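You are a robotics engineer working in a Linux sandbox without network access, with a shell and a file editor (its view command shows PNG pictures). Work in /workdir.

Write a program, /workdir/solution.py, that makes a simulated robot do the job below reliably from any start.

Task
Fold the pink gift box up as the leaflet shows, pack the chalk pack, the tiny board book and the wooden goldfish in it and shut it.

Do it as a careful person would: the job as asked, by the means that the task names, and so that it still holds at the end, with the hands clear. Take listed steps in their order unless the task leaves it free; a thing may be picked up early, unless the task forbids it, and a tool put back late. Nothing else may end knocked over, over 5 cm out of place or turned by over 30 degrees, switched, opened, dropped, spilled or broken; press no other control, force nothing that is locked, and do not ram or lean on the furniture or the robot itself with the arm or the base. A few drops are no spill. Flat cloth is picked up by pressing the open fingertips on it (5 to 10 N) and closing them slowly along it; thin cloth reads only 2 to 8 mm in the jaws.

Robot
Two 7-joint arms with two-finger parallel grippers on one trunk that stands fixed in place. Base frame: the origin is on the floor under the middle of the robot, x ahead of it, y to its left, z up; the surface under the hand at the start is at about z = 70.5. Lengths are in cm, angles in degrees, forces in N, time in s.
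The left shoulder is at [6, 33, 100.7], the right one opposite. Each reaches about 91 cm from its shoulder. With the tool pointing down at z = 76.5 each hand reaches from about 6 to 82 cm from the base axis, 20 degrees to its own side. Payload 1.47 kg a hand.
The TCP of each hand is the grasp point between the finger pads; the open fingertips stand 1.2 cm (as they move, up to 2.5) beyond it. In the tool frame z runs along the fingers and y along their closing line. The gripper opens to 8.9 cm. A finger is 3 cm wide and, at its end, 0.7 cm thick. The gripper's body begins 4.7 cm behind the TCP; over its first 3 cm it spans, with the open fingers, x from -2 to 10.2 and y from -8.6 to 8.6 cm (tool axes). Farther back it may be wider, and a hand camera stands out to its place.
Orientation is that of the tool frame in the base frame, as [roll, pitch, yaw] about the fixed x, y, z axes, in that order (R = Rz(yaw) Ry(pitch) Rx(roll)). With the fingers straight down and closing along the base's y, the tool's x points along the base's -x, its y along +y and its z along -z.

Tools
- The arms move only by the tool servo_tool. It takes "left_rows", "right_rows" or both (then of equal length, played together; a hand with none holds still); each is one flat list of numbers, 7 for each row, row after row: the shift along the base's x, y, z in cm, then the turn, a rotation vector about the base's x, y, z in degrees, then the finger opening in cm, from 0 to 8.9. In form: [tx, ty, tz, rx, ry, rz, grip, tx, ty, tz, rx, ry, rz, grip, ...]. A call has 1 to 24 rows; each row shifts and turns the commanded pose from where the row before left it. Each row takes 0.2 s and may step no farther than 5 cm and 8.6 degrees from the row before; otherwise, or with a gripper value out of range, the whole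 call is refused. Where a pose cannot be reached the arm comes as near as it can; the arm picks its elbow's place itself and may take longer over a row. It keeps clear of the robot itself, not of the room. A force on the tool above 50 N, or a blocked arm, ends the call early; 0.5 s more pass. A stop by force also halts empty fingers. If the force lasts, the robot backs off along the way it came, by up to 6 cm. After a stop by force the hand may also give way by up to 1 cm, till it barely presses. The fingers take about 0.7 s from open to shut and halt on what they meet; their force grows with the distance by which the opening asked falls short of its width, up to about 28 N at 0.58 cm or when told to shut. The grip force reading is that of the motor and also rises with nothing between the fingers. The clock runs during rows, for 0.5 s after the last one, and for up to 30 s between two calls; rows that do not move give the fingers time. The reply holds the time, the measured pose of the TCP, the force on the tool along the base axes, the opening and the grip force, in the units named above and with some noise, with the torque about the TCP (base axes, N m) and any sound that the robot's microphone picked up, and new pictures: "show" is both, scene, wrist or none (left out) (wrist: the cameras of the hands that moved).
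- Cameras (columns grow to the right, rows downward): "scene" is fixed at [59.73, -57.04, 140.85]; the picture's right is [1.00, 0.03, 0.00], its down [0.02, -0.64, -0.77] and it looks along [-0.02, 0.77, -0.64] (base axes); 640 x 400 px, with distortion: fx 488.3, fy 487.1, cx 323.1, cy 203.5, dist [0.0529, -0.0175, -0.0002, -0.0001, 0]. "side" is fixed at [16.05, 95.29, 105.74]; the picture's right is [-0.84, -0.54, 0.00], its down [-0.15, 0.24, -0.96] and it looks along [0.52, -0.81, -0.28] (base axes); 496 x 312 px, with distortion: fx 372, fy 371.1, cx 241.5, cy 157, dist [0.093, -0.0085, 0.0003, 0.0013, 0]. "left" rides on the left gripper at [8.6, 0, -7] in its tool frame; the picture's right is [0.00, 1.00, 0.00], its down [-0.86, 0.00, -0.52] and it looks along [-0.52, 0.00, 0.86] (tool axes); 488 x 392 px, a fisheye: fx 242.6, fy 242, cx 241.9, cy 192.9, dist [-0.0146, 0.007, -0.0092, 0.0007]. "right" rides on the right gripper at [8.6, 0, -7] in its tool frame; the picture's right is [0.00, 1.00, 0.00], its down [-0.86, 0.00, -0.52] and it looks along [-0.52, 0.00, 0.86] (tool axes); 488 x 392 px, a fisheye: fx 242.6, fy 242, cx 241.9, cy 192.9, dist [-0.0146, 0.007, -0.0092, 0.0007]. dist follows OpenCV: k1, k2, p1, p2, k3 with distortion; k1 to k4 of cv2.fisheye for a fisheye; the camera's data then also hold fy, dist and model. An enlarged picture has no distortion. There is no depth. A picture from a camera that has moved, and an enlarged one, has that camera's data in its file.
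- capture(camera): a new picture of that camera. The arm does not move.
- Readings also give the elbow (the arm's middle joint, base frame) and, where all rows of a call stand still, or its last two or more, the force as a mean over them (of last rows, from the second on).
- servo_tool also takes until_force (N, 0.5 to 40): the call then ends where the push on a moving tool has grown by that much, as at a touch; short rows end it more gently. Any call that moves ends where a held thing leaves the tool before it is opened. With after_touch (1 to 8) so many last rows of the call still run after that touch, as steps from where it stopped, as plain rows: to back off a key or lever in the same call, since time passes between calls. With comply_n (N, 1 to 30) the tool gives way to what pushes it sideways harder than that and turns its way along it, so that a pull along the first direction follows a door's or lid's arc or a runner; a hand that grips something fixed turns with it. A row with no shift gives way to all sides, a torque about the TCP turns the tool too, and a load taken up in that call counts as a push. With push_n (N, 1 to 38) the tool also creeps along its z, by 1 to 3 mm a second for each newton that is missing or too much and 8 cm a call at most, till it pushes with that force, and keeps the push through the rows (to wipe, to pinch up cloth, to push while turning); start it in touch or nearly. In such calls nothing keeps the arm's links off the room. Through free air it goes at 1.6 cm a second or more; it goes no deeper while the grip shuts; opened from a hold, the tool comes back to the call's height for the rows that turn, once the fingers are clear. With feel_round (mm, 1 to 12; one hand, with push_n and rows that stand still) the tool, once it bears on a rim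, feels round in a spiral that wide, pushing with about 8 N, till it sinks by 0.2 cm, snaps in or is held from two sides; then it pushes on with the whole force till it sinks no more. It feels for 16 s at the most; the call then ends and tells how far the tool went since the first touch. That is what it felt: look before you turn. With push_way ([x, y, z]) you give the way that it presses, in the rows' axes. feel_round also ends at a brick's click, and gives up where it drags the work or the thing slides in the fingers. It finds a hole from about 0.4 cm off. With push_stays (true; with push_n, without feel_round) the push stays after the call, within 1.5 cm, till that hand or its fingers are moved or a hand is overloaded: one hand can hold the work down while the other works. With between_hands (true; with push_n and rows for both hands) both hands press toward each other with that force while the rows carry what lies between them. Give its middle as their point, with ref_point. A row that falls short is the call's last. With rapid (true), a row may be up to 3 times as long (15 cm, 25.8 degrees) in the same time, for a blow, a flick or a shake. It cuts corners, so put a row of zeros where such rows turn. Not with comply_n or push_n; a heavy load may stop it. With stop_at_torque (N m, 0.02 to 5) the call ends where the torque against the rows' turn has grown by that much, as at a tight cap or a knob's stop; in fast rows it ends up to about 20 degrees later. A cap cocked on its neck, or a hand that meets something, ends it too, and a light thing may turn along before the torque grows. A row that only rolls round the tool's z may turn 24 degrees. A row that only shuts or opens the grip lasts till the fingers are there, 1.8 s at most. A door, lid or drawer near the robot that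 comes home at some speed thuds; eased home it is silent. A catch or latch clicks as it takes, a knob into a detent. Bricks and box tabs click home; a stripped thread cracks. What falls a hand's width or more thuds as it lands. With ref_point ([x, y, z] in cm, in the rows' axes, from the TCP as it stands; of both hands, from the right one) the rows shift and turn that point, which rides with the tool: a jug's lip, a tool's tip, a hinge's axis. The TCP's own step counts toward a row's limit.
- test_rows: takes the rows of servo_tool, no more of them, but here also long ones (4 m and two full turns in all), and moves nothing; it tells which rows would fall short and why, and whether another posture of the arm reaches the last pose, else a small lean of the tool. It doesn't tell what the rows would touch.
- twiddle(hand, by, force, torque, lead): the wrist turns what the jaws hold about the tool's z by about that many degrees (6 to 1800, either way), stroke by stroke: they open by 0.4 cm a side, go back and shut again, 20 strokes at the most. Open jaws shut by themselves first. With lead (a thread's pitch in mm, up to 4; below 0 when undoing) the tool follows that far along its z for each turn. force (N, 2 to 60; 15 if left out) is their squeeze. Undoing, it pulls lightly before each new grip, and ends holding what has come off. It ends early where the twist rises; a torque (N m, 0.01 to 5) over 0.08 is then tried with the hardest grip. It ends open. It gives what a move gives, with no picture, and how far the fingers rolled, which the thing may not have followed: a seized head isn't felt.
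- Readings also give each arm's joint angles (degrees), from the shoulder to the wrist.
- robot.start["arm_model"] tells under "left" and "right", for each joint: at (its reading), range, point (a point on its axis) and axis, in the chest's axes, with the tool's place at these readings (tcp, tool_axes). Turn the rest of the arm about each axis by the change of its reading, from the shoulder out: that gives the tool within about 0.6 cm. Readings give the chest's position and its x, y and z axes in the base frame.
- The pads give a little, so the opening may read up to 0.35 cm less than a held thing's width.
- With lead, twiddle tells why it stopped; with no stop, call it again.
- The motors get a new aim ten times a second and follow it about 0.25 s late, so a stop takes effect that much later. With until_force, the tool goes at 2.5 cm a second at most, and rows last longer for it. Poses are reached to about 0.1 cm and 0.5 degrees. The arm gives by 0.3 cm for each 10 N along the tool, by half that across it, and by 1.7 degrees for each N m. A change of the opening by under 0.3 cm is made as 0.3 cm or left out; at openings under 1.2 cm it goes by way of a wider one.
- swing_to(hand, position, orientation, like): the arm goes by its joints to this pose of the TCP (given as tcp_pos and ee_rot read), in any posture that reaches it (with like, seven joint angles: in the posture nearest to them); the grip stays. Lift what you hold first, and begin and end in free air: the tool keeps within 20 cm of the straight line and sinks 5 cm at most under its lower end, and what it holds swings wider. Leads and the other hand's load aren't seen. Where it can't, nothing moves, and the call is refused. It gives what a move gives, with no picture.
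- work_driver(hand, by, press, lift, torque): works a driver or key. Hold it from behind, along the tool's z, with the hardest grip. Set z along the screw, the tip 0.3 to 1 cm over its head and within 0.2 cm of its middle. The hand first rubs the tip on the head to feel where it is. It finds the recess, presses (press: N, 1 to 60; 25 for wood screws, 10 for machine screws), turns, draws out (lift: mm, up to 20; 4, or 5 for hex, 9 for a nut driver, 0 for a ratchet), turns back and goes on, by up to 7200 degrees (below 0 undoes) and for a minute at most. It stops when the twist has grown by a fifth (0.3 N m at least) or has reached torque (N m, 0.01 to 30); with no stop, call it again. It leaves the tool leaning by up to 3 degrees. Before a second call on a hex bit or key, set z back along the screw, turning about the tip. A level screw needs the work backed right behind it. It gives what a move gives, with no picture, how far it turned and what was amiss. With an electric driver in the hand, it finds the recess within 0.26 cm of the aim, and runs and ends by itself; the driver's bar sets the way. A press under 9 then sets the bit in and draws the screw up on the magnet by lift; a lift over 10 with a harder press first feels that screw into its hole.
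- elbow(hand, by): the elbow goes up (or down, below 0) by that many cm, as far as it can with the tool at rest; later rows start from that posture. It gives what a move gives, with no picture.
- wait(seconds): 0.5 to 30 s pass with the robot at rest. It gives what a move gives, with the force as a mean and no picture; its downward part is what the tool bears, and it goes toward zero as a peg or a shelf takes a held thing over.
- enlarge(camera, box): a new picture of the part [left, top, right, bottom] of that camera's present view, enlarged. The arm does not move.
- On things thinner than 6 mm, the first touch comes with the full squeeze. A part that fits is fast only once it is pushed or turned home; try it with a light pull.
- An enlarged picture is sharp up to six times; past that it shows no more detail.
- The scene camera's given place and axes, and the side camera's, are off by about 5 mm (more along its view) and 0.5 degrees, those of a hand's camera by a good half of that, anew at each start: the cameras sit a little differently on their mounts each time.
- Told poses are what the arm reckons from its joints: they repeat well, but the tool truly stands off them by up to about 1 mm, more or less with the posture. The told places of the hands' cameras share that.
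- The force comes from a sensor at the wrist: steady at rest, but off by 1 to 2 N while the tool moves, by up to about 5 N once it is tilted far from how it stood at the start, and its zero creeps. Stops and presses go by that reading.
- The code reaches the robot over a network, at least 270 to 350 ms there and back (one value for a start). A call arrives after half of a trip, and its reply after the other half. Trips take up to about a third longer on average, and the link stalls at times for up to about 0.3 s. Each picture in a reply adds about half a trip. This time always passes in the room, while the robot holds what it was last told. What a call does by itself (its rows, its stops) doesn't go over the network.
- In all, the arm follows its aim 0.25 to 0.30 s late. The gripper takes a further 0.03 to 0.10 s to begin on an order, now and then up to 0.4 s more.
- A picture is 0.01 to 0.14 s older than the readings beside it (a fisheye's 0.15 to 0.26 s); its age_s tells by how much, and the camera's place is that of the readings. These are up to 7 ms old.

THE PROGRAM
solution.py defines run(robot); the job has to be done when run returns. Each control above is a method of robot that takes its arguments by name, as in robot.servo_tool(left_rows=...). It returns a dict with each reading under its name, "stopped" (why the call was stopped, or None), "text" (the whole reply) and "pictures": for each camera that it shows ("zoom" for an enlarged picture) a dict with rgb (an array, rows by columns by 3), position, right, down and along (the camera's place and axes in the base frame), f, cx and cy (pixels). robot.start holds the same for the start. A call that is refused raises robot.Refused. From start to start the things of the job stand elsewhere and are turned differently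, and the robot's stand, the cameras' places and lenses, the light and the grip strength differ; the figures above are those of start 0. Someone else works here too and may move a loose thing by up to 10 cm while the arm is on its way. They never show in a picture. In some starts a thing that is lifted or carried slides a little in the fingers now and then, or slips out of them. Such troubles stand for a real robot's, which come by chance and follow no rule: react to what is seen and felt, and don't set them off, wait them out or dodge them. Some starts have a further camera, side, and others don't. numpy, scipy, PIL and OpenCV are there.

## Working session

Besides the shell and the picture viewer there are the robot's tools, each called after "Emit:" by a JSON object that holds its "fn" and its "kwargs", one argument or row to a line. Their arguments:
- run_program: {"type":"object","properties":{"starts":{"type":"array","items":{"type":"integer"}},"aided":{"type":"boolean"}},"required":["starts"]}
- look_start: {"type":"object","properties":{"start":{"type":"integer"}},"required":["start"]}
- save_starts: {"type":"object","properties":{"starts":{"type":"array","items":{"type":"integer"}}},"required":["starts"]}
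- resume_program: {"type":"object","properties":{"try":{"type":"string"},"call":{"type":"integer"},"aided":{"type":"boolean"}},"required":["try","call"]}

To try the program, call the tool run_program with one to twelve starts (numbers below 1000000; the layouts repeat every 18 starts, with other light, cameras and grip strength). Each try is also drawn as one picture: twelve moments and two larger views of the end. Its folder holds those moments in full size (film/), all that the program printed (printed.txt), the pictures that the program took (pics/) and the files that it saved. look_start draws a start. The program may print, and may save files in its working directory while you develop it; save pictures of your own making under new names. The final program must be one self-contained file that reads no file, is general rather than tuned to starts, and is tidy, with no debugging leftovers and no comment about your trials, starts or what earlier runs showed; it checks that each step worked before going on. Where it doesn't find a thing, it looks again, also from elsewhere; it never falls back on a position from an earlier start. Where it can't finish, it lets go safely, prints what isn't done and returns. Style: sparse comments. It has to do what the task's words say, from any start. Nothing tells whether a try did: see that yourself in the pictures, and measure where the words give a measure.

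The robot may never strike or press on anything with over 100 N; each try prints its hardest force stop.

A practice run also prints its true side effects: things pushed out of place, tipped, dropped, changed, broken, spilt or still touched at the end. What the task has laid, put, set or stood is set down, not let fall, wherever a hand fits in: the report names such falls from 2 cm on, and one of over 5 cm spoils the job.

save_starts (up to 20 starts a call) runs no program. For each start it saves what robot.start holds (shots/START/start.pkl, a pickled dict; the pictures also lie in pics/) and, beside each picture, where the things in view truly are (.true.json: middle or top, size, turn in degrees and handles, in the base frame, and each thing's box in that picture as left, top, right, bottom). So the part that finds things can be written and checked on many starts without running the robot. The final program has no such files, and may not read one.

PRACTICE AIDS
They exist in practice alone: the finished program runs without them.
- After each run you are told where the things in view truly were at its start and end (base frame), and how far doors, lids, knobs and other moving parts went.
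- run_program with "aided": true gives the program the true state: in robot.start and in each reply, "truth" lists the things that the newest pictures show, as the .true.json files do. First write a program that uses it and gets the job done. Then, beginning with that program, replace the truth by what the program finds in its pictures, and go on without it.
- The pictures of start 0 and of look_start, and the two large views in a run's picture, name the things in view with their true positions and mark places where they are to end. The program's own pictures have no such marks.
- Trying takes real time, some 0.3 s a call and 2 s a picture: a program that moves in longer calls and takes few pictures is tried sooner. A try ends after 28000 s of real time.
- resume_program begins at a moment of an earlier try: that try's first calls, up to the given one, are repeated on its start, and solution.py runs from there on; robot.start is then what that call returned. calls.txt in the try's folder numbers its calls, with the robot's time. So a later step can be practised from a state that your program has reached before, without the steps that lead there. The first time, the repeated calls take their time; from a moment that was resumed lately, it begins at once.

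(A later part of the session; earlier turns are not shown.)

Emit:
{"fn": "run_program", "kwargs": {
  "starts": [1016],
  "aided": true
}}

```text
start 1016: the program ran to its end; ended at 196 s after 82 calls; force stops 0; side effects: none; picture: runs/085_start1016/film.png
truly, at the start (base frame, cm): pink gift box middle [57.3, 31.6, 70.6], turned -106.0 degrees; chalk pack middle [65.3, -3.4, 71.9], turned -94.0 degrees; pink gift box inside top [57.7, 31.5, 70.8], turned -106.0 degrees; tiny board book middle [60.8, -14.2, 71.9], turned -77.0 degrees; wooden goldfish middle [56.4, -3.1, 71.9], turned -81.0 degrees; pink gift box front wall middle [49.3, 33.8, 70.6], turned to 0.0 degrees (shut 90.0, open 0.0); wooden play tray middle [60.7, -9.7, 71.2], turned -89.0 degrees; pink gift box left front ear middle [52.4, 44.3, 70.6], turned to -0.0 degrees (shut 90.0, open 0.0); pink gift box right front ear middle [46.5, 23.4, 70.6], turned to -0.0 degrees (shut 90.0, open 0.0); pink gift box left outer wall middle [60.5, 42.9, 70.6], turned to -0.0 degrees (shut 90.0, open 0.0); pink gift box right outer wall middle [54.1, 20.3, 70.6], turned to -0.0 degrees (shut 90.0, open 0.0); pink gift box back wall middle [65.3, 29.3, 70.6], turned to -0.0 degrees (shut 90.0, open 0.0); pink gift box left wall top middle [61.3, 46.0, 70.6], turned to 0.0 degrees (shut 90.0, open 0.0); pink gift box right wall top middle [53.2, 17.2, 70.6], turned to 0.0 degrees (shut 90.0, open 0.0); pink gift box left back ear middle [68.1, 39.8, 70.6], turned to 0.0 degrees (shut 90.0, open 0.0); pink gift box left inner wall middle [62.2, 49.1, 70.6], turned to 0.0 degrees (shut 90.0, open 0.0)
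truly, at the end (base frame, cm): pink gift box middle [57.3, 31.6, 70.6], turned -106.0 degrees; chalk pack middle [67.3, -8.1, 71.9], turned -90.0 degrees; pink gift box inside top [57.7, 31.5, 70.8], turned -106.0 degrees; tiny board book middle [58.7, -7.8, 71.9], turned -77.0 degrees; wooden goldfish middle [56.3, -2.2, 71.9], turned -82.0 degrees; pink gift box right inner wall middle [52.4, 14.1, 70.6], turned to 0.0 degrees (shut 90.0, open 0.0); pink gift box left front ear middle [52.4, 44.3, 70.6], turned to -0.0 degrees (shut 90.0, open 0.0); pink gift box right wall top middle [53.2, 17.2, 70.6], turned to 0.0 degrees (shut 90.0, open 0.0); pink gift box left outer wall middle [60.5, 42.9, 70.6], turned to -0.0 degrees (shut 90.0, open 0.0); pink gift box right outer wall middle [54.1, 20.3, 70.6], turned to -0.0 degrees (shut 90.0, open 0.0); pink gift box right front ear middle [46.5, 23.4, 70.6], turned to -0.0 degrees (shut 90.0, open 0.0); pink gift box left wall top middle [61.3, 46.0, 70.6], turned to 0.0 degrees (shut 90.0, open 0.0); pink gift box front wall middle [49.3, 33.8, 70.6], turned to 0.0 degrees (shut 90.0, open 0.0); pink gift box left inner wall middle [62.2, 49.1, 70.6], turned to 0.0 degrees (shut 90.0, open 0.0); pink gift box left back ear middle [68.1, 39.8, 70.6], turned to 0.0 degrees (shut 90.0, open 0.0); pink gift box right back ear middle [62.2, 18.9, 70.6], turned to 0.0 degrees (shut 90.0, open 0.0)
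truly, parts that move: pink gift box front wall turns from 90 (shut) to 0 (open) degrees: 0 at the start, 0 to 0 on the way, 0 at the end; pink gift box left front ear turns from 90 (shut) to 0 (open) degrees: -0 at the start, -0 to -0 on the way, -0 at the end; pink gift box right front ear turns from 90 (shut) to 0 (open) degrees: -0 at the start, -0 to -0 on the way, -0 at the end; pink gift box left outer wall turns from 90 (shut) to 0 (open) degrees: -0 at the start, -0 to -0 on the way, -0 at the end; pink gift box right outer wall turns from 90 (shut) to 0 (open) degrees: -0 at the start, -0 to -0 on the way, -0 at the end; pink gift box back wall turns from 90 (shut) to 0 (open) degrees: -0 at the start, -0 to -0 on the way, -0 at the end; pink gift box left wall top turns from 90 (shut) to 0 (open) degrees: 0 at the start, 0 to 0 on the way, 0 at the end; pink gift box right wall top turns from 90 (shut) to 0 (open) degrees: 0 at the start, 0 to 0 on the way, 0 at the end
```

```bash
cd /workdir; cut -c1-300 runs/085_start1016/log.txt; grep -c draw_clear runs/085_start1016/trace.txt; grep "draw_clear" runs/085_start1016/trace.txt | cut -c1-150
```

```text
   swing 3 survey/look_from:1052 left [-43   0  44   0  -1   0   1]
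   swing 9 survey/look_from:1052 left [-48  -2  50   1  -5  -2   4]
calibrate 0.000 [ 57.45  31.67 -15.62] err [0.15 0.07 0.22] [-0.14  0.07 -0.42  0.11 -0.09 -0.14] [ 0.04  0.11 -0.1  -0.39  0.24 -0.1 ] 2.7s []
survey edge 41.25 tray [61.   -9.25 90.    0.64] things cm2 806.625
before {'chalk ': (65.3, -3.4, -94.0), 'tiny b': (60.8, -14.2, -77.0), 'wooden': (56.4, -3.1, -81.0)}
  toy wooden goldfish n 15 [ 56.84  -3.32 102.99  -0.28] ([56.4, -3.1, 71.9], 99)
taken chalk pack [20.    0.73 -0.35  0.  ] 4.21 {'chalk ': (65.6, -3.4, -90.0), 'tiny b': (60.8, -14.2, -77.0), 'wooden': (60.7, -9.7, -89.0)}
before {'chalk ': (66.5, -13.8, -89.0), 'tiny b': (60.8, -14.2, -77.0), 'wooden': (56.4, -3.1, -81.0)}
  toy tiny board book n 39 [ 61.36 -13.92  12.53  -0.02] ([60.9, -14.1, 71.9], 103)
  toy wooden goldfish n 39 [56.83 -3.36 93.58 -0.41] ([56.4, -3.1, 71.9], 99)
  toy chalk pack n 47 [67.   -8.38 90.   -0.3 ] ([66.6, -8.1, 71.9], 91)
taken chalk pack [20.    0.73 -0.35  0.  ] 4.21 {'chalk ': (67.0, -8.1, -90.0), 'tiny b': (60.9, -14.1, -77.0), 'wooden': (60.7, -9.7, -89.0)}
before {'chalk ': (67.3, -8.1, -90.0), 'tiny b': (60.9, -14.1, -77.0), 'wooden': (56.4, -3.1, -81.0)}
  toy wooden goldfish n 58 [57.   -3.12 90.   -0.37] ([56.4, -3.1, 71.9], 99)
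taken tiny board book [20.    0.73 -0.35  0.  ] 5.19 {'chalk ': (67.3, -8.1, -90.0), 'tiny b': (60.8, -13.9, -78.0), 'wooden': (60.8, -9.7, -89.0)}
before {'chalk ': (67.3, -8.1, -90.0), 'tiny b': (58.4, -7.9, -77.0), 'wooden': (56.3, -2.3, -82.0)}
  toy tiny board book n 73 [ 58.62  -7.5  102.99  -0.07] ([58.4, -7.9, 71.9], 103)
  toy wooden goldfish n 73 [56.51 -1.75 96.34 -0.58] ([56.3, -2.3, 71.9], 98)
  toy tiny board book n 75 [ 58.58  -7.5  102.53  -0.03] ([58.4, -7.9, 71.9], 103)
  toy wooden goldfish n 75 [ 56.38  -1.72 102.99  -0.62] ([56.3, -2.3, 71.9], 98)
taken tiny board book [20.    0.73 -0.35  0.  ] 5.19 {'chalk ': (67.3, -8.1, -90.0), 'tiny b': (58.7, -7.8, -77.0), 'wooden': (60.8, -9.7, -89.0)}
END n 82 t 196.3
10
     36 t88 take/draw_clear/seek_toy/go_to_look:1032 R5 [  3.48 -38.99   5.  ] F[0 0 0] w5.89 q[14,54,17,70,-34,70,-50]   
     37 t93 take/draw_clear/seek_toy/go_to_look:1035 R24 [ -0.75 -43.84  26.91] F[0 0 0] w8.29 q[10,15,0,97,8,60,84]   
     38 t96 take/draw_clear/seek_toy/go_to_look:1035 R6 [ -3.04 -46.64  27.87] F[0 0 0] w8.87 q[9,8,-4,106,19,57,116]   
     39 t97 take/draw_clear/seek_toy/views:1018 R2 [ -3.03 -46.63  27.86] F[0 0 0] w8.87 q[9,8,-4,106,19,57,116]   
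     40 t100 take/draw_clear:1593 R9 [  4.13 -39.21   7.73] F[1 0 1] w0.00 q[17,42,1,83,-1,54,91]   
     41 t101 take/draw_clear:1595 R3 [  3.99 -39.28   4.06] F[0 0 0] w0.00 q[17,46,1,84,-1,51,91]   
     42 t104 take/draw_clear:1595 R10 [  4.02 -39.24   2.18] F[0 0 0] w0.00 q[16,48,2,84,-2,49,92] {'until_force': 3} STOP 
     43 t105 take/draw_clear:1596 R3 [  4.09 -39.26   2.2 ] F[-1  0  4] w0.00 q[16,48,2,83,-2,49,92] {'push_n': 4}  
     44 t108 take/draw_clear:1597 R12 [  5.01 -33.74   2.2 ] F[-1  1  4] w0.00 q[20,52,2,77,-2,52,96] {'push_n': 4}  
     45 t111 take/draw_clear:1600 R8 [  4.95 -33.84   4.94] F[0 0 0] w0.00 q[20,49,2,77,-2,55,96]   
```

```bash
cd /workdir; (python dry.py 5 2>&1 | cut -c1-200 | tail -4) & (python dry.py -f 1 2 3 2>&1 | grep -A8 -E "Traceback|^END" | cut -c1-200 | grep -E "Traceback|Error|^END|File") & (python dry.py -f 4 5 6 2>&1 | grep -A12 -E "Traceback|^END" | cut -c1-200 | grep -E "Traceback|Error|^END|File") ; wait; cat src/[a-y]_*.py > solution.py; python3 -m pyflakes solution.py; wc -l solution.py; awk 'length>135' solution.py | wc -l
```

```text
END n 482 t 1567
END n 491 t 1611
END n 368 t 1251
END n 491 t 1590
END n 521 t 1637
END n 540 t 1743
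  plan FOR_WING 1 [56.5 20.  12. ] lack [0.] [0.] 2.3s
  plan FOR_SHUTTING 1 [ 57.5  30.  -36. ] lack [1.7] [0.] 5.1s
END n 335 t 1130

1803 solution.py
9
python3.13: No module named pyflakes
```

```bash
cd /workdir; cat src/b_tfit.py; sed -n 1,95p src/c_ways.py
```

```text
# ---------------------------------------------------------------- fitting the box to pictures

def _creased(name):
    """For each stretch of a panel's rim, whether another panel joins it there."""
    middles = (RIMS[name] + FOLLOWING[name])[:, :2] / 2
    others = [np.float32(panel[3]) for other, panel in PANELS.items() if name == panel[0] or other == PANELS[name][0]]
    return np.array([any(cv2.pointPolygonTest(o, tuple(m), True) > -0.02 for o in others) for m in middles])


def _mark(u0, u1, v0, v1, shade):
    return _rim([(u0, v0), (u1, v0), (u1, v1), (u0, v1)], 3.0), shade


MARKS = {("floor", True): [_mark(1.75 * a, 3.95 * a, 7.95 * b, 8.3 * b, 0) for a in (1, -1) for b in (1, -1)],
         ("lid", False): [_mark(18.2, 19.8, -7.8, 7.8, 0), _mark(11.2, 21.5, 3.85, 5.5, 0),
                          _mark(12.6, 14.4, -4.2, 0.5, 110), _mark(15.4, 17.2, -5.3, 1.6, 110)]}
FOLLOWING = {name: np.roll(rim, -1, 0) for name, rim in RIMS.items()}
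CREASED = {name: _creased(name) for name in PANELS}
OUTWARD = {name: np.cross(FOLLOWING[name] - rim, Z) * cv2.contourArea(np.float32(rim[:, :2]), True) for name, rim in RIMS.items()}
SOFT = 0.3
HAND_PARTS = [((-1.8, 1.8), (1.5, 5.4), (2.7, -5)), ((-6, 4), (5.4, 5.2), (-4.5, -16)),
              ((3, 10.8), (2.4, 2.4), (-6, -13)), ((-5, 5), (5, 6), (-15, -34))]


class Silhouette:
    """How pink each pixel of a view is, to be compared with the box drawn as that camera would see it."""
    FINE = 3

    def __init__(self, view):
        self.view, self.clear = view, view.open.copy()
        p, R, grip = view.other_hand
        for xs, ys, zs in HAND_PARTS:
            corners = np.array([(x, side * (y + grip / 2), z) for x in xs for y, z in zip(ys, zs) for side in (1, -1)])
            self.blot(self.clear, p + corners @ R.T)
        pink = pinkness(view.rgb)
        bright = view.rgb.sum(-1) > 45
        level = np.percentile(pink[(pink > 0.12) & bright & (self.clear > 0)].tolist() + [0.3], 35)
        smooth, near = cv2.blur(pink, (3, 3)), np.ones((7, 7))
        ground = np.minimum(cv2.erode(smooth, near), level - 0.3)
        self.pink = np.clip((pink - ground) / (level - ground), 0, 1) * (cv2.dilate(smooth * bright, near) > level - 0.12)
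        self.window = self.blur = self.open = None

    def blot(self, mask, points):
        cv2.fillConvexPoly(mask, cv2.convexHull(self.view.project(points).round().astype(np.int32)), 0)

    def frame(self, box, blur):
        """Sets the part of the picture that counts; toys and deep shade inside the box don't."""
        outside, near = np.ones_like(self.clear), np.ones((5, 5))
        if min(box.angles["left outer"], box.angles["right outer"]) > 35 and box.angles["lid"] < 60:
            self.blot(outside, box.point(np.c_[rectangle(9.8, 15.4), [5.5] * 4]))
        patches = cv2.dilate(cv2.erode((self.pink < 0.6) * (1 - outside), near), near, iterations=2)
        self.open = self.clear * (1 - patches)
        pixels, pad = self.view.project(box.point(box.outline())), 12 + 2 * blur ** 2
        low = np.clip(pixels.min(0) - pad, 0, np.array(self.pink.shape[::-1]) - 20).astype(int)
        high = np.maximum(pixels.max(0) + pad, low + 20).astype(int)
        self.window, self.blur = (slice(low[1], high[1]), slice(low[0], high[0])), blur

    def draw(self, box):
        eye, slabs = box.local(self.view.position), []
        for name, (R, t) in panel_frames(box.angles).items():
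            rim, seen_from = RIMS[name], (eye - t) @ R
            half, facing = Z * CARD / 2 * np.sign(seen_from[2]), np.sum((seen_from - rim) * OUTWARD[name], 1) > 0
            sides = np.stack([rim + half, rim - half, FOLLOWING[name] - half, FOLLOWING[name] + half], 1)
            face = 255 if half[2] > 0 else np.interp(-unit(seen_from - rim.mean(0))[2], [0.05, 0.2], [60, 255])
            shapes = [(rim[None] + half, face), (sides[facing & CREASED[name]], 255), (sides[facing & ~CREASED[name]], 90)]
            shapes += [(mark[None] + half, shade) for mark, shade in MARKS.get((name, half[2] > 0), ())]
            middle = t + R @ rim.mean(0)
            slabs.append((np.linalg.norm(middle - eye) + 100 * (middle[2] < 0.7), [(t + points @ R.T, shade) for points, shade in shapes]))
        shapes = [shape for _, shapes in sorted(slabs, key=lambda slab: -slab[0]) for shape in shapes if len(shape[0])]
        pixels = self.view.project(box.point(np.concatenate([points.reshape(-1, 3) for points, _ in shapes])))
        pixels = (((pixels - (self.window[1].start, self.window[0].start) + 0.5) * self.FINE - 0.5) * 16).round().astype(np.int32)
        canvas = np.zeros(np.multiply(self.pink[self.window].shape, self.FINE), np.uint8)
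        for (points, shade), part in zip(shapes, np.split(pixels, np.cumsum([points.size // 3 for points, _ in shapes]))):
            cv2.fillPoly(canvas, part.reshape(len(points), -1, 2), shade, shift=4)
        return cv2.resize(canvas, None, fx=1 / self.FINE, fy=1 / self.FINE, interpolation=cv2.INTER_AREA).astype(np.float32) / 255

    def misfit(self, box):
        drawn = np.maximum(0, 1.25 * cv2.GaussianBlur(self.draw(box), (0, 0), 1.15) - 0.25)
        error = (drawn - self.pink[self.window]) * self.open[self.window]
        step = max(1, int(self.blur))
        return cv2.GaussianBlur(error, (0, 0), self.blur)[::step, ::step].ravel() * step

    def mismatch(self, box):
        """The share of the drawn box that isn't pink in the picture."""
        drawn = (cv2.erode(self.draw(box), np.ones((3, 3))) > 0.95) * self.open[self.window]
        return np.sum(drawn * (self.pink[self.window] < 0.3)) / max(drawn.sum(), 1) + (drawn.sum() < 800)


def cost_of(error, surprise):
    return np.sum(np.hypot(error, SOFT) - SOFT) * 2 * SOFT + np.sum(surprise ** 2)


def least_misfit(misfit, x, belief, spread, nudge, rounds):
    """Gauss-Newton from x, given a belief that holds to within `spread`; large errors count for less."""
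    error = misfit(x)
    for _ in range(rounds):
        J = np.array([(misfit(x + step) - misfit(x - step)) / (2 * step.sum()) for step in np.diag(nudge)])
        weighted = J * (SOFT / np.hypot(error, SOFT))
        step = -np.linalg.solve(weighted @ J.T + np.diag(spread ** -2.0), weighted @ error + (x - belief) / spread ** 2)
        tried = [(x + f * step, misfit(x + f * step)) for f in (0.5, 1, 2)] + [(x, error)]
        before, (x, error) = x, min(tried, key=lambda pair: cost_of(pair[1], (pair[0] - belief) / spread))
        if np.abs((x - before) / nudge).max() < 0.25:
            break
    return x


def misfits(silhouettes, box):
    return np.concatenate([silhouette.misfit(box) for silhouette in silhouettes])


def calibrate(box, silhouettes, mounts):
    """Finds the place of the flat blank together with the true mounts of the hands' cameras."""
    def misfit(x):
        mounts[1][:], mounts[-1][:] = x[3:9], x[9:]
        return misfits(silhouettes, Box(*x[:3]))

    x = belief = np.r_[box.place, np.zeros(12)]
    for blur in (3, 1.2):
        for silhouette in silhouettes:
            silhouette.frame(box, blur)
        nudge = blur * np.r_[0.1, 0.1, 0.35, ([0.1] * 3 + [0.17] * 3) * 2]
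        x = least_misfit(misfit, x, belief, np.r_[3, 3, 5, [0.3] * 12], nudge, 3)
    misfit(x)
    box.place = x[:3]
    return max(silhouette.mismatch(box) for silhouette in silhouettes)


def fit_box(box, silhouettes, loose):
    """The box as the pictures show it; `loose` gives the angles that may be off, and by how much."""
    names = list(loose)

    def box_of(x):
        return Box(*x[:3], box.angles | dict(zip(names, x[3:])))

    def misfit(x):
        return misfits(silhouettes, box_of(x))

    belief = x = np.r_[box.place, [box.angles[name] for name in names]]
    spread, nudge = np.r_[2, 2, 5, list(loose.values())], np.r_[0.12, 0.12, 0.5, [1.5] * len(names)]
    for blur in (5, 2.2, 1):
        for silhouette in silhouettes:
            silhouette.frame(box_of(x), blur)
        for i in 3 + np.flatnonzero(spread[3:] > 10) if blur > 1 else ():
            options = [np.where(np.arange(len(x)) == i, angle, x) for angle in np.arange(0, 121, 2 * blur)] + [x]
            x = min(options, key=lambda option: cost_of(misfit(option), (option - belief) / spread))
        x = least_misfit(misfit, x, belief, spread, nudge * blur, 4)
    return box_of(x)


def search_box(box, silhouettes):
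    """The best of a coarse grid of places round the last one."""
    for silhouette in silhouettes:
        silhouette.frame(box, 8)
    shifts = [(x, y, yaw) for x in span(-12, 12, 3) for y in span(-12, 12, 3) for yaw in (-24, 0, 24)]
    return best_of([Box(*(box.place + shift), box.angles) for shift in shifts], silhouettes)


def best_of(boxes, silhouettes):
    return min(boxes, key=lambda box: cost_of(misfits(silhouettes, box), 0))


# ---------------------------------------------------------------- ways of the fingertips (box frame, left side)

HIGH = 26.0
BESIDE, ABOVE, LOW = vec(-99, 19, 12), vec(-99, -99, HIGH), vec(-99, -99, 12)
FINGERTIPS = np.array([(x * a, y * b, z) for a in (1, -1) for b in (1, -1) for x, y, z in (
    (1.2, 0.65, 0), (1.48, 0.65, -0.12), (1.6, 0.65, -0.4), (0.7, 1.3, -1.0))])


def between(keys, steps=6):
    return [key for a, b in zip(keys, keys[1:]) for key in np.linspace(a, b, steps, endpoint=False)] + [keys[-1]]


def porch(pose, by, side):
    """The way in to a pose: from at least so far out and up as `side` says, then along the fingers."""
    near = backed(pose, by)
    return [shifted(near, np.maximum(0, side - tips_of(near))), near]


def poke(point, normal, R):
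    """Shut fingers that touch a face at this point."""
    return tips_at(point - normal * np.max(FINGERTIPS @ R.T @ normal), R, 0.0)


def pad_behind(edge, along, normal, R, grip, depth, outward):
    """The outer pad behind a panel's edge, with the fingertip `depth` past that edge."""
    if R[:, 2] @ normal < 0:
        return tips_at(edge + depth * R[:, 2], R, grip, outward)
    return tips_at(edge - depth * along - 1.3 * abs(R[:, 0] @ normal) * normal, R, grip, outward)


def look_pose(around, height, away, askew):
    R = tool(around - askew, 18, around)
    return away * heading(around) + height * Z - R @ CAMERA, R, 8.9


USUAL = (120, 105, 90, 135, 60, 150)
LID_PRESS = tips_at(vec(-3.6, 0, 6.1), tool(90), 0.0)


def front_way(a):
    edge, axes = outside_at("front", {"front": a}, -11.15, 3.5)
    R = rot(-np.interp(a, [0, 45, 90], [30, 15, 0]) * V) @ rot(-np.interp(a, [45, 100], [0, 15]) * U) @ tool(90)
    grip = np.interp(a, [60, 110], [5.5, 3.0])
    return pad_behind(edge, -axes[:, 0], axes[:, 2], R, grip, np.interp(a, [0, 45], [2.0, 1.3]), -U)


WING_EDGE, WING_OUTWARD = vec(20.2, 10.2, 0), vec(0.948, 0.317, 0)


def prise_way(lid, past):
    """Shut fingers flat against the wing's edge, `past` beyond it."""
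    point, _ = outside_at("left wing", {"lid": lid}, *(WING_EDGE - past * WING_OUTWARD)[:2])
    return poke(point, -WING_OUTWARD, tool(108.5))


def back_lift_way(a, lid):
    """The outer pad under the flap's left edge; it turns to stay flat on that edge."""
    edge, _ = outside_at("flap", {"back": a, "lid": lid}, np.interp(a, [0, 62], [23.5, 24.5]), 7.2)
    R = rot(-34 * U) @ tool(-np.degrees(np.arctan2(sind(34) * sind(a + lid), cosd(a + lid))))
    return tips_at(edge + min(2.6, (edge[2] - 0.55) / cosd(34)) * R[:, 2], R, 4.0, U + V)


def back_way(a, lid, u, lean=0.0):
    """Shut fingers behind the lid with their tips at u; short of upright their side meets the flap's edge."""
    edge, axes = outside_at("lid", {"back": a, "lid": lid}, 26.75, -2)
    R = rot(lean * V) @ tool(0, np.clip(20 - 2 * lean, 0, 20), 90)
    if a + lid + lean < 90:
        return tips_at(edge + R @ vec(1.6, 0, 27.15 - u), R, 0.0)
    return poke(edge - (26.75 - u) * axes[:, 0], axes[:, 2], R)


def back_entry(a, lid):
    return shifted(back_way(a, lid, 23.5, -15), 2.5 * U)


def ear_way(wall, wall_angle, b):
    """Shut fingers low on the ear, where their push hardly tilts its wall."""
    ear, front = "left " + wall + " ear", wall == "front"
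    point, axes = outside_at(ear, {wall: wall_angle, ear: b}, -7.4 if front else np.interp(b, [0, 50], [7.6, 7.1]), 12.1)
    toward = np.interp(b, [90, 150], [110, 95]) if front else np.interp(b, [0, 70, 150], [62, 116, 126])
    return poke(point, axes[:, 2], tool(20, 48 if front else np.interp(b, [0, 45], [48, 54]), toward))


def lid_grip(back, lid, out=0, slant=12):
    """The pads on the lid from above; they lie across its crease with the flap."""
    point, axes = outside_at("lid", {"back": back, "lid": lid}, 20.4, 3.3)
    R = rot(min(slant, 90 - back - lid) * V) @ tool(90, out, 90)
    return tips_at(point + CARD / 2 * axes[:, 2], R, CARD)


def side_tool(out, forward):
    return rot(-out * U) @ rot(-forward * V) @ tool(0)
```

```bash
cd /workdir; rm -rf src_v8; cp -r src src_v8; cat src/[a-y]_*.py > solution.py; cp solution.py final_v8.py; python -c "import ast;ast.parse(open('solution.py').read())"; grep -n "open(\|pickle\|truth" solution.py; md5sum solution.py
```

```text
79282ebf192e01f61e5032d811a82256  solution.py
```

Emit:
{"fn": "run_program", "kwargs": {
  "starts": [2021,2024,2018,2019,2020,2022,2023,2025,2027,2028,2029,2030]
}}

```text
start 2021: the program ran to its end; ended at 1245 s after 363 calls; force stops 0; side effects: none; picture: runs/086_start2021/film.png
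truly, at the start (base frame, cm): pink gift box middle [63.4, 33.1, 70.6], turned -81.0 degrees; chalk pack middle [66.7, -10.1, 71.9], turned 81.0 degrees; pink gift box inside top [63.8, 33.2, 70.8], turned -81.0 degrees; tiny board book middle [72.0, 0.3, 71.9], turned 98.0 degrees; wooden goldfish middle [75.5, -11.1, 71.9], turned 94.0 degrees; pink gift box front wall middle [55.3, 31.9, 70.6], turned to 0.0 degrees (shut 90.0, open 0.0); pink gift box left front ear middle [53.7, 42.6, 70.6], turned to -0.0 degrees (shut 90.0, open 0.0); pink gift box right front ear middle [57.0, 21.1, 70.6], turned to -0.0 degrees (shut 90.0, open 0.0); pink gift box left outer wall middle [61.7, 44.7, 70.6], turned to -0.0 degrees (shut 90.0, open 0.0); pink gift box left wall top middle [61.2, 47.9, 70.6], turned to 0.0 degrees (shut 90.0, open 0.0); pink gift box right outer wall middle [65.2, 21.5, 70.6], turned to -0.0 degrees (shut 90.0, open 0.0); pink gift box left inner wall middle [60.7, 51.1, 70.6], turned to 0.0 degrees (shut 90.0, open 0.0); wooden play tray middle [71.7, -4.2, 71.2], turned 86.0 degrees; pink gift box right wall top middle [65.6, 18.3, 70.6], turned to 0.0 degrees (shut 90.0, open 0.0); pink gift box right inner wall middle [66.1, 15.1, 70.6], turned to 0.0 degrees (shut 90.0, open 0.0); pink gift box back wall middle [71.7, 34.3, 70.6], turned to -0.0 degrees (shut 90.0, open 0.0)
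truly, at the end (base frame, cm): pink gift box middle [57.1, 30.1, 70.6], turned -129.0 degrees; chalk pack middle [60.7, 33.6, 71.6], turned -38.0 degrees; pink gift box inside top [57.4, 29.8, 70.8], turned -129.0 degrees; tiny board book middle [55.0, 26.7, 71.6], turned 52.0 degrees; wooden goldfish middle [58.3, 30.3, 71.6], turned -32.0 degrees; pink gift box left wall top middle [62.5, 36.7, 76.5], turned to 85.9 degrees (shut 90.0, open 0.0); pink gift box lid middle [57.1, 30.1, 76.2], turned to 91.5 degrees (shut 90.0, open 0.0); pink gift box left lid wing middle [62.0, 36.0, 74.1], turned to 91.1 degrees (shut 90.0, open 0.0); pink gift box left front ear middle [60.1, 38.6, 73.4], turned to 89.5 degrees (shut 90.0, open 0.0); pink gift box left inner wall middle [62.2, 36.4, 73.7], turned to 93.4 degrees (shut 90.0, open 0.0); pink gift box right wall top middle [51.7, 23.5, 76.5], turned to 89.1 degrees (shut 90.0, open 0.0); pink gift box left outer wall middle [62.7, 37.0, 73.6], turned to 89.5 degrees (shut 90.0, open 0.0); pink gift box left back ear middle [64.8, 34.8, 73.4], turned to 89.5 degrees (shut 90.0, open 0.0); pink gift box front wall middle [52.9, 33.5, 73.5], turned to 89.4 degrees (shut 90.0, open 0.0); pink gift box tuck flap middle [53.1, 33.3, 73.4], turned to 88.1 degrees (shut 90.0, open 0.0); pink gift box right back ear middle [54.0, 21.6, 73.4], turned to 89.5 degrees (shut 90.0, open 0.0)
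truly, parts that move: pink gift box front wall turns from 90 (shut) to 0 (open) degrees: 0 at the start, 0 to 136.8 on the way, 89.4 at the end; pink gift box left front ear turns from 90 (shut) to 0 (open) degrees: -0 at the start, -4.3 to 90.3 on the way, 89.5 at the end; pink gift box right front ear turns from 90 (shut) to 0 (open) degrees: -0 at the start, -4.3 to 90.3 on the way, 89.5 at the end; pink gift box left outer wall turns from 90 (shut) to 0 (open) degrees: -0 at the start, -0 to 90.2 on the way, 89.5 at the end; pink gift box left wall top turns from 90 (shut) to 0 (open) degrees: 0 at the start, 0 to 88.7 on the way, 85.9 at the end; pink gift box right outer wall turns from 90 (shut) to 0 (open) degrees: -0 at the start, -0 to 90.5 on the way, 89.5 at the end; pink gift box left inner wall turns from 90 (shut) to 0 (open) degrees: 0 at the start, 0 to 110.1 on the way, 93.4 at the end; pink gift box right wall top turns from 90 (shut) to 0 (open) degrees: 0 at the start, 0 to 99 on the way, 89.1 at the end
fold the left wing: the right hand can't reach

start 2024: the program ran to its end; ended at 1100 s after 333 calls; force stops 0; side effects: none; picture: runs/086_start2024/film.png
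truly, at the start (base frame, cm): pink gift box middle [57.3, 31.6, 70.6], turned -106.0 degrees; chalk pack middle [65.3, -3.5, 71.9], turned -94.0 degrees; pink gift box inside top [57.7, 31.5, 70.8], turned -106.0 degrees; tiny board book middle [60.8, -14.2, 71.9], turned -77.0 degrees; wooden goldfish middle [56.4, -3.1, 71.9], turned -81.0 degrees; wooden play tray middle [60.7, -9.7, 71.2], turned -89.0 degrees; blue cylinder block middle [80.8, -9.3, 72.4], turned -73.0 degrees; green hexagon block middle [80.8, -19.9, 72.4], turned -39.0 degrees; yellow triangle block middle [83.5, -14.3, 72.4], turned -56.0 degrees; pink gift box right front ear middle [46.5, 23.3, 70.6], turned to -0.0 degrees (shut 90.0, open 0.0); pink gift box front wall middle [49.3, 33.8, 70.6], turned to 0.0 degrees (shut 90.0, open 0.0); middle birch drawer middle [58.1, -17.8, 59.1], slid to 0.0 (shut 0.0, open 30.4); red cube block middle [83.0, -4.0, 72.1], turned -90.0 degrees; blue stacking ring middle [78.5, 3.0, 71.4], turned -90.0 degrees; pink gift box right outer wall middle [54.1, 20.3, 70.6], turned to -0.0 degrees (shut 90.0, open 0.0); pink gift box right wall top middle [53.2, 17.2, 70.6], turned to 0.0 degrees (shut 90.0, open 0.0)
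truly, at the end (base frame, cm): pink gift box middle [48.8, 21.8, 70.6], turned -76.0 degrees; chalk pack middle [48.4, 26.6, 71.6], turned -166.0 degrees; pink gift box inside top [49.2, 21.9, 70.8], turned -76.0 degrees; tiny board book middle [50.7, 18.0, 71.6], turned 15.0 degrees; wooden goldfish middle [49.3, 22.5, 71.6], turned -161.0 degrees; pink gift box right wall top middle [50.8, 13.5, 76.4], turned to 90.7 degrees (shut 90.0, open 0.0); pink gift box left wall top middle [46.8, 30.1, 76.5], turned to 89.0 degrees (shut 90.0, open 0.0); pink gift box lid middle [48.9, 21.8, 76.2], turned to 91.5 degrees (shut 90.0, open 0.0); pink gift box right front ear middle [47.9, 12.8, 73.4], turned to 89.5 degrees (shut 90.0, open 0.0); pink gift box right lid wing middle [50.7, 14.3, 74.1], turned to 88.9 degrees (shut 90.0, open 0.0); pink gift box front wall middle [43.5, 20.5, 73.5], turned to 89.3 degrees (shut 90.0, open 0.0); pink gift box tuck flap middle [43.8, 20.6, 73.4], turned to 88.1 degrees (shut 90.0, open 0.0); pink gift box right inner wall middle [50.8, 13.9, 73.6], turned to 88.6 degrees (shut 90.0, open 0.0); pink gift box right outer wall middle [50.9, 13.2, 73.6], turned to 89.5 degrees (shut 90.0, open 0.0); pink gift box left front ear middle [43.8, 29.3, 73.4], turned to 89.5 degrees (shut 90.0, open 0.0); pink gift box left lid wing middle [47.0, 29.3, 74.1], turned to 88.9 degrees (shut 90.0, open 0.0)
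truly, parts that move: pink gift box right front ear turns from 90 (shut) to 0 (open) degrees: -0 at the start, -5.2 to 90 on the way, 89.5 at the end; pink gift box front wall turns from 90 (shut) to 0 (open) degrees: 0 at the start, 0 to 137.3 on the way, 89.3 at the end; middle birch drawer slides from 0 (shut) to 304 (open) mm: 0 at the start, 0 to 0 on the way, 0 at the end; pink gift box right outer wall turns from 90 (shut) to 0 (open) degrees: -0 at the start, -0 to 90.4 on the way, 89.5 at the end; pink gift box right wall top turns from 90 (shut) to 0 (open) degrees: 0 at the start, 0 to 99.3 on the way, 90.7 at the end; pink gift box left front ear turns from 90 (shut) to 0 (open) degrees: -0 at the start, -5.2 to 89.9 on the way, 89.5 at the end; pink gift box left outer wall turns from 90 (shut) to 0 (open) degrees: -0 at the start, -0 to 90.4 on the way, 89.5 at the end; pink gift box back wall turns from 90 (shut) to 0 (open) degrees: -0 at the start, -0 to 141.7 on the way, 91.1 at the end

start 2018: the program ran to its end; ended at 1241 s after 384 calls; force stops 0; side effects: none; picture: runs/086_start2018/film.png
truly, at the start (base frame, cm): pink gift box middle [50.4, 26.2, 70.6], turned -85.0 degrees; chalk pack middle [53.6, -12.2, 71.9], turned -98.0 degrees; pink gift box inside top [50.8, 26.3, 70.8], turned -85.0 degrees; tiny board book middle [48.6, -22.7, 71.9], turned -81.0 degrees; wooden goldfish middle [44.8, -11.4, 71.9], turned -85.0 degrees; wooden play tray middle [48.8, -18.2, 71.2], turned -93.0 degrees; blue stacking ring middle [73.5, -7.0, 71.4], turned -90.0 degrees; blue cylinder block middle [75.8, -19.3, 72.4], turned -73.0 degrees; pink gift box right inner wall middle [51.8, 8.1, 70.6], turned to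 0.0 degrees (shut 90.0, open 0.0); pink gift box front wall middle [42.1, 25.6, 70.6], turned to 0.0 degrees (shut 90.0, open 0.0); red cube block middle [78.0, -14.0, 72.1], turned -90.0 degrees; pink gift box right front ear middle [43.1, 14.7, 70.6], turned to -0.0 degrees (shut 90.0, open 0.0); pink gift box left front ear middle [41.4, 36.4, 70.6], turned to -0.0 degrees (shut 90.0, open 0.0); yellow triangle block middle [78.5, -24.3, 72.4], turned -56.0 degrees; pink gift box right wall top middle [51.6, 11.3, 70.6], turned to 0.0 degrees (shut 90.0, open 0.0); green hexagon block middle [75.8, -29.9, 72.4], turned -39.0 degrees
truly, at the end (base frame, cm): pink gift box middle [44.4, 26.1, 70.6], turned -104.0 degrees; chalk pack middle [46.2, 30.6, 71.6], turned 167.0 degrees; pink gift box inside top [44.7, 26.0, 70.8], turned -104.0 degrees; tiny board book middle [43.5, 22.1, 71.6], turned -13.0 degrees; wooden goldfish middle [45.1, 26.4, 71.6], turned -7.0 degrees; pink gift box left wall top middle [46.4, 34.4, 76.5], turned to 85.7 degrees (shut 90.0, open 0.0); pink gift box lid middle [44.4, 26.1, 76.2], turned to 91.5 degrees (shut 90.0, open 0.0); pink gift box left lid wing middle [46.3, 33.6, 74.1], turned to 90.0 degrees (shut 90.0, open 0.0); pink gift box left front ear middle [43.4, 35.1, 73.4], turned to 89.5 degrees (shut 90.0, open 0.0); pink gift box right wall top middle [42.3, 17.8, 76.4], turned to 92.1 degrees (shut 90.0, open 0.0); pink gift box left inner wall middle [46.3, 34.0, 73.7], turned to 93.6 degrees (shut 90.0, open 0.0); pink gift box left outer wall middle [46.5, 34.7, 73.6], turned to 89.5 degrees (shut 90.0, open 0.0); pink gift box front wall middle [39.1, 27.4, 73.5], turned to 89.3 degrees (shut 90.0, open 0.0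); pink gift box left back ear middle [49.3, 33.7, 73.4], turned to 89.5 degrees (shut 90.0, open 0.0); pink gift box tuck flap middle [39.4, 27.3, 73.4], turned to 88.1 degrees (shut 90.0, open 0.0); pink gift box right front ear middle [39.4, 18.5, 73.4], turned to 89.5 degrees (shut 90.0, open 0.0)
truly, parts that move: pink gift box right inner wall turns from 90 (shut) to 0 (open) degrees: 0 at the start, 0 to 103.7 on the way, 87.2 at the end; pink gift box front wall turns from 90 (shut) to 0 (open) degrees: 0 at the start, 0 to 138.2 on the way, 89.3 at the end; pink gift box right front ear turns from 90 (shut) to 0 (open) degrees: -0 at the start, -7 to 90 on the way, 89.5 at the end; pink gift box left front ear turns from 90 (shut) to 0 (open) degrees: -0 at the start, -7 to 90 on the way, 89.5 at the end; pink gift box right wall top turns from 90 (shut) to 0 (open) degrees: 0 at the start, 0 to 99.5 on the way, 92.1 at the end; pink gift box left outer wall turns from 90 (shut) to 0 (open) degrees: -0 at the start, -0 to 90.4 on the way, 89.5 at the end; pink gift box left wall top turns from 90 (shut) to 0 (open) degrees: 0 at the start, 0 to 88.2 on the way, 85.7 at the end; pink gift box back wall turns from 90 (shut) to 0 (open) degrees: -0 at the start, -0 to 141.6 on the way, 91 at the end
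pack the tiny board book: stopped in row 14 (right hand): the held thing left the tool; the commanded pose is now the measured one

start 2019: the program ran to its end; ended at 1103 s after 340 calls; force stops 0; side effects: none; picture: runs/086_start2019/film.png
truly, at the start (base frame, cm): pink gift box middle [62.2, 22.4, 70.6], turned -95.0 degrees; chalk pack middle [65.1, -7.2, 71.9], turned -94.0 degrees; pink gift box inside top [62.6, 22.4, 70.8], turned -95.0 degrees; tiny board book middle [60.7, -18.0, 71.9], turned -77.0 degrees; wooden goldfish middle [56.2, -7.0, 71.9], turned -81.0 degrees; pink gift box front wall middle [54.0, 23.1, 70.6], turned to 0.0 degrees (shut 90.0, open 0.0); pink gift box right front ear middle [53.1, 12.3, 70.6], turned to -0.0 degrees (shut 90.0, open 0.0); pink gift box left front ear middle [55.1, 33.9, 70.6], turned to -0.0 degrees (shut 90.0, open 0.0); wooden play tray middle [60.6, -13.5, 71.2], turned -89.0 degrees; pink gift box right outer wall middle [61.2, 10.7, 70.6], turned to -0.0 degrees (shut 90.0, open 0.0); pink gift box left outer wall middle [63.3, 34.1, 70.6], turned to -0.0 degrees (shut 90.0, open 0.0); pink gift box right wall top middle [60.9, 7.5, 70.6], turned to 0.0 degrees (shut 90.0, open 0.0); pink gift box left wall top middle [63.6, 37.3, 70.6], turned to 0.0 degrees (shut 90.0, open 0.0); pink gift box right inner wall middle [60.6, 4.3, 70.6], turned to 0.0 degrees (shut 90.0, open 0.0); pink gift box left inner wall middle [63.8, 40.5, 70.6], turned to 0.0 degrees (shut 90.0, open 0.0); pink gift box back wall middle [70.5, 21.7, 70.6], turned to -0.0 degrees (shut 90.0, open 0.0)
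truly, at the end (base frame, cm): pink gift box middle [55.0, 26.1, 70.6], turned -119.0 degrees; chalk pack middle [58.0, 29.9, 71.6], turned 152.0 degrees; pink gift box inside top [55.4, 25.9, 70.8], turned -119.0 degrees; tiny board book middle [53.9, 21.9, 71.6], turned -28.0 degrees; wooden goldfish middle [55.8, 26.3, 71.6], turned 156.0 degrees; pink gift box left wall top middle [59.2, 33.5, 76.5], turned to 88.2 degrees (shut 90.0, open 0.0); pink gift box lid middle [55.1, 26.0, 76.2], turned to 91.5 degrees (shut 90.0, open 0.0); pink gift box left lid wing middle [58.9, 32.7, 74.1], turned to 90.5 degrees (shut 90.0, open 0.0); pink gift box left front ear middle [56.6, 35.0, 73.4], turned to 89.5 degrees (shut 90.0, open 0.0); pink gift box left inner wall middle [59.0, 33.1, 73.6], turned to 91.0 degrees (shut 90.0, open 0.0); pink gift box left outer wall middle [59.4, 33.8, 73.6], turned to 89.5 degrees (shut 90.0, open 0.0); pink gift box right wall top middle [50.9, 18.6, 76.5], turned to 90.0 degrees (shut 90.0, open 0.0); pink gift box left back ear middle [61.8, 32.0, 73.4], turned to 89.5 degrees (shut 90.0, open 0.0); pink gift box front wall middle [50.3, 28.7, 73.5], turned to 89.3 degrees (shut 90.0, open 0.0); pink gift box tuck flap middle [50.6, 28.6, 73.4], turned to 88.1 degrees (shut 90.0, open 0.0); pink gift box right back ear middle [53.5, 17.2, 73.4], turned to 89.5 degrees (shut 90.0, open 0.0)
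truly, parts that move: pink gift box front wall turns from 90 (shut) to 0 (open) degrees: 0 at the start, 0 to 138 on the way, 89.3 at the end; pink gift box right front ear turns from 90 (shut) to 0 (open) degrees: -0 at the start, -6.7 to 90 on the way, 89.5 at the end; pink gift box left front ear turns from 90 (shut) to 0 (open) degrees: -0 at the start, -6.7 to 90 on the way, 89.5 at the end; pink gift box right outer wall turns from 90 (shut) to 0 (open) degrees: -0 at the start, -0 to 90.4 on the way, 89.5 at the end; pink gift box left outer wall turns from 90 (shut) to 0 (open) degrees: -0 at the start, -0 to 90.4 on the way, 89.5 at the end; pink gift box right wall top turns from 90 (shut) to 0 (open) degrees: 0 at the start, 0 to 99.2 on the way, 90 at the end; pink gift box left wall top turns from 90 (shut) to 0 (open) degrees: 0 at the start, 0 to 89.5 on the way, 88.2 at the end; pink gift box right inner wall turns from 90 (shut) to 0 (open) degrees: 0 at the start, 0 to 108.5 on the way, 89.3 at the end

start 2020: the program ran to its end; ended at 1158 s after 361 calls; force stops 0; side effects: none; picture: runs/086_start2020/film.png
truly, at the start (base frame, cm): pink gift box middle [55.0, 25.2, 70.6], turned -75.0 degrees; chalk pack middle [48.5, -9.4, 71.9], turned -16.0 degrees; pink gift box inside top [55.4, 25.4, 70.8], turned -75.0 degrees; tiny board book middle [58.1, -16.0, 71.9], turned 1.0 degrees; wooden goldfish middle [46.4, -18.1, 71.9], turned -3.0 degrees; pink gift box left front ear middle [44.4, 33.7, 70.6], turned to -0.0 degrees (shut 90.0, open 0.0); wooden play tray middle [53.7, -15.2, 71.2], turned -11.0 degrees; pink gift box left outer wall middle [52.0, 36.6, 70.6], turned to -0.0 degrees (shut 90.0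, open 0.0); pink gift box front wall middle [47.0, 23.1, 70.6], turned to 0.0 degrees (shut 90.0, open 0.0); pink gift box left wall top middle [51.2, 39.7, 70.6], turned to 0.0 degrees (shut 90.0, open 0.0); pink gift box left inner wall middle [50.4, 42.8, 70.6], turned to 0.0 degrees (shut 90.0, open 0.0); pink gift box left back ear middle [60.1, 37.8, 70.6], turned to 0.0 degrees (shut 90.0, open 0.0); pink gift box back wall middle [63.1, 27.4, 70.6], turned to -0.0 degrees (shut 90.0, open 0.0); pink gift box right front ear middle [49.9, 12.7, 70.6], turned to -0.0 degrees (shut 90.0, open 0.0); pink gift box right outer wall middle [58.0, 13.9, 70.6], turned to -0.0 degrees (shut 90.0, open 0.0); pink gift box left lid wing middle [68.5, 38.9, 70.6], turned to 0.0 degrees (shut 90.0, open 0.0)
truly, at the end (base frame, cm): pink gift box middle [45.6, 24.2, 70.6], turned -103.0 degrees; chalk pack middle [47.3, 28.4, 71.6], turned -12.0 degrees; pink gift box inside top [46.0, 24.1, 70.8], turned -103.0 degrees; tiny board book middle [45.5, 19.5, 71.6], turned -12.0 degrees; wooden goldfish middle [46.2, 24.4, 71.6], turned -17.0 degrees; pink gift box left wall top middle [47.5, 32.5, 76.5], turned to 88.3 degrees (shut 90.0, open 0.0); pink gift box lid middle [45.6, 24.2, 76.2], turned to 91.5 degrees (shut 90.0, open 0.0); pink gift box left lid wing middle [47.4, 31.6, 74.1], turned to 91.6 degrees (shut 90.0, open 0.0); pink gift box left front ear middle [44.5, 33.1, 73.4], turned to 89.5 degrees (shut 90.0, open 0.0); pink gift box right wall top middle [43.6, 15.9, 76.5], turned to 87.6 degrees (shut 90.0, open 0.0); pink gift box left inner wall middle [47.4, 32.1, 73.6], turned to 90.9 degrees (shut 90.0, open 0.0); pink gift box left outer wall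 middle [47.5, 32.8, 73.6], turned to 89.5 degrees (shut 90.0, open 0.0); pink gift box left back ear middle [50.4, 31.8, 73.4], turned to 89.5 degrees (shut 90.0, open 0.0); pink gift box front wall middle [40.3, 25.4, 73.5], turned to 89.4 degrees (shut 90.0, open 0.0); pink gift box tuck flap middle [40.6, 25.3, 73.4], turned to 88.1 degrees (shut 90.0, open 0.0); pink gift box right front ear middle [40.7, 16.6, 73.4], turned to 89.5 degrees (shut 90.0, open 0.0)
truly, parts that move: pink gift box left front ear turns from 90 (shut) to 0 (open) degrees: -0 at the start, -6.5 to 90 on the way, 89.5 at the end; pink gift box left outer wall turns from 90 (shut) to 0 (open) degrees: -0 at the start, -0 to 90.4 on the way, 89.5 at the end; pink gift box front wall turns from 90 (shut) to 0 (open) degrees: 0 at the start, 0 to 137.9 on the way, 89.4 at the end; pink gift box left wall top turns from 90 (shut) to 0 (open) degrees: 0 at the start, 0 to 92.1 on the way, 88.3 at the end; pink gift box left inner wall turns from 90 (shut) to 0 (open) degrees: 0 at the start, 0 to 114.7 on the way, 90.9 at the end; pink gift box left back ear turns from 90 (shut) to 0 (open) degrees: 0 at the start, -0.8 to 128.7 on the way, 89.5 at the end; pink gift box back wall turns from 90 (shut) to 0 (open) degrees: -0 at the start, -0 to 141.8 on the way, 91.1 at the end; pink gift box right front ear turns from 90 (shut) to 0 (open) degrees: -0 at the start, -6.5 to 90 on the way, 89.5 at the end
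shut the lid: the right hand can't reach

start 2022: the program ran to its end; ended at 1108 s after 338 calls; force stops 0; side effects: none; picture: runs/086_start2022/film.png
truly, at the start (base frame, cm): pink gift box middle [58.2, 26.5, 70.6], turned -112.0 degrees; chalk pack middle [55.6, -18.5, 71.9], turned 77.0 degrees; pink gift box inside top [58.6, 26.4, 70.8], turned -112.0 degrees; tiny board book middle [61.7, -8.6, 71.9], turned 94.0 degrees; wooden goldfish middle [64.4, -20.2, 71.9], turned 90.0 degrees; wooden play tray middle [61.1, -13.0, 71.2], turned 82.0 degrees; pink gift box front wall middle [50.6, 29.7, 70.6], turned to 0.0 degrees (shut 90.0, open 0.0); pink gift box right front ear middle [46.6, 19.6, 70.6], turned to -0.0 degrees (shut 90.0, open 0.0); pink gift box left front ear middle [54.8, 39.7, 70.6], turned to -0.0 degrees (shut 90.0, open 0.0); pink gift box right outer wall middle [53.8, 15.7, 70.6], turned to -0.0 degrees (shut 90.0, open 0.0); pink gift box right wall top middle [52.6, 12.7, 70.6], turned to 0.0 degrees (shut 90.0, open 0.0); pink gift box left outer wall middle [62.7, 37.4, 70.6], turned to -0.0 degrees (shut 90.0, open 0.0); pink gift box right inner wall middle [51.4, 9.7, 70.6], turned to 0.0 degrees (shut 90.0, open 0.0); green hexagon block middle [85.8, -24.9, 72.4], turned -39.0 degrees; pink gift box left wall top middle [63.9, 40.4, 70.6], turned to 0.0 degrees (shut 90.0, open 0.0); pink gift box back wall middle [66.0, 23.4, 70.6], turned to -0.0 degrees (shut 90.0, open 0.0)
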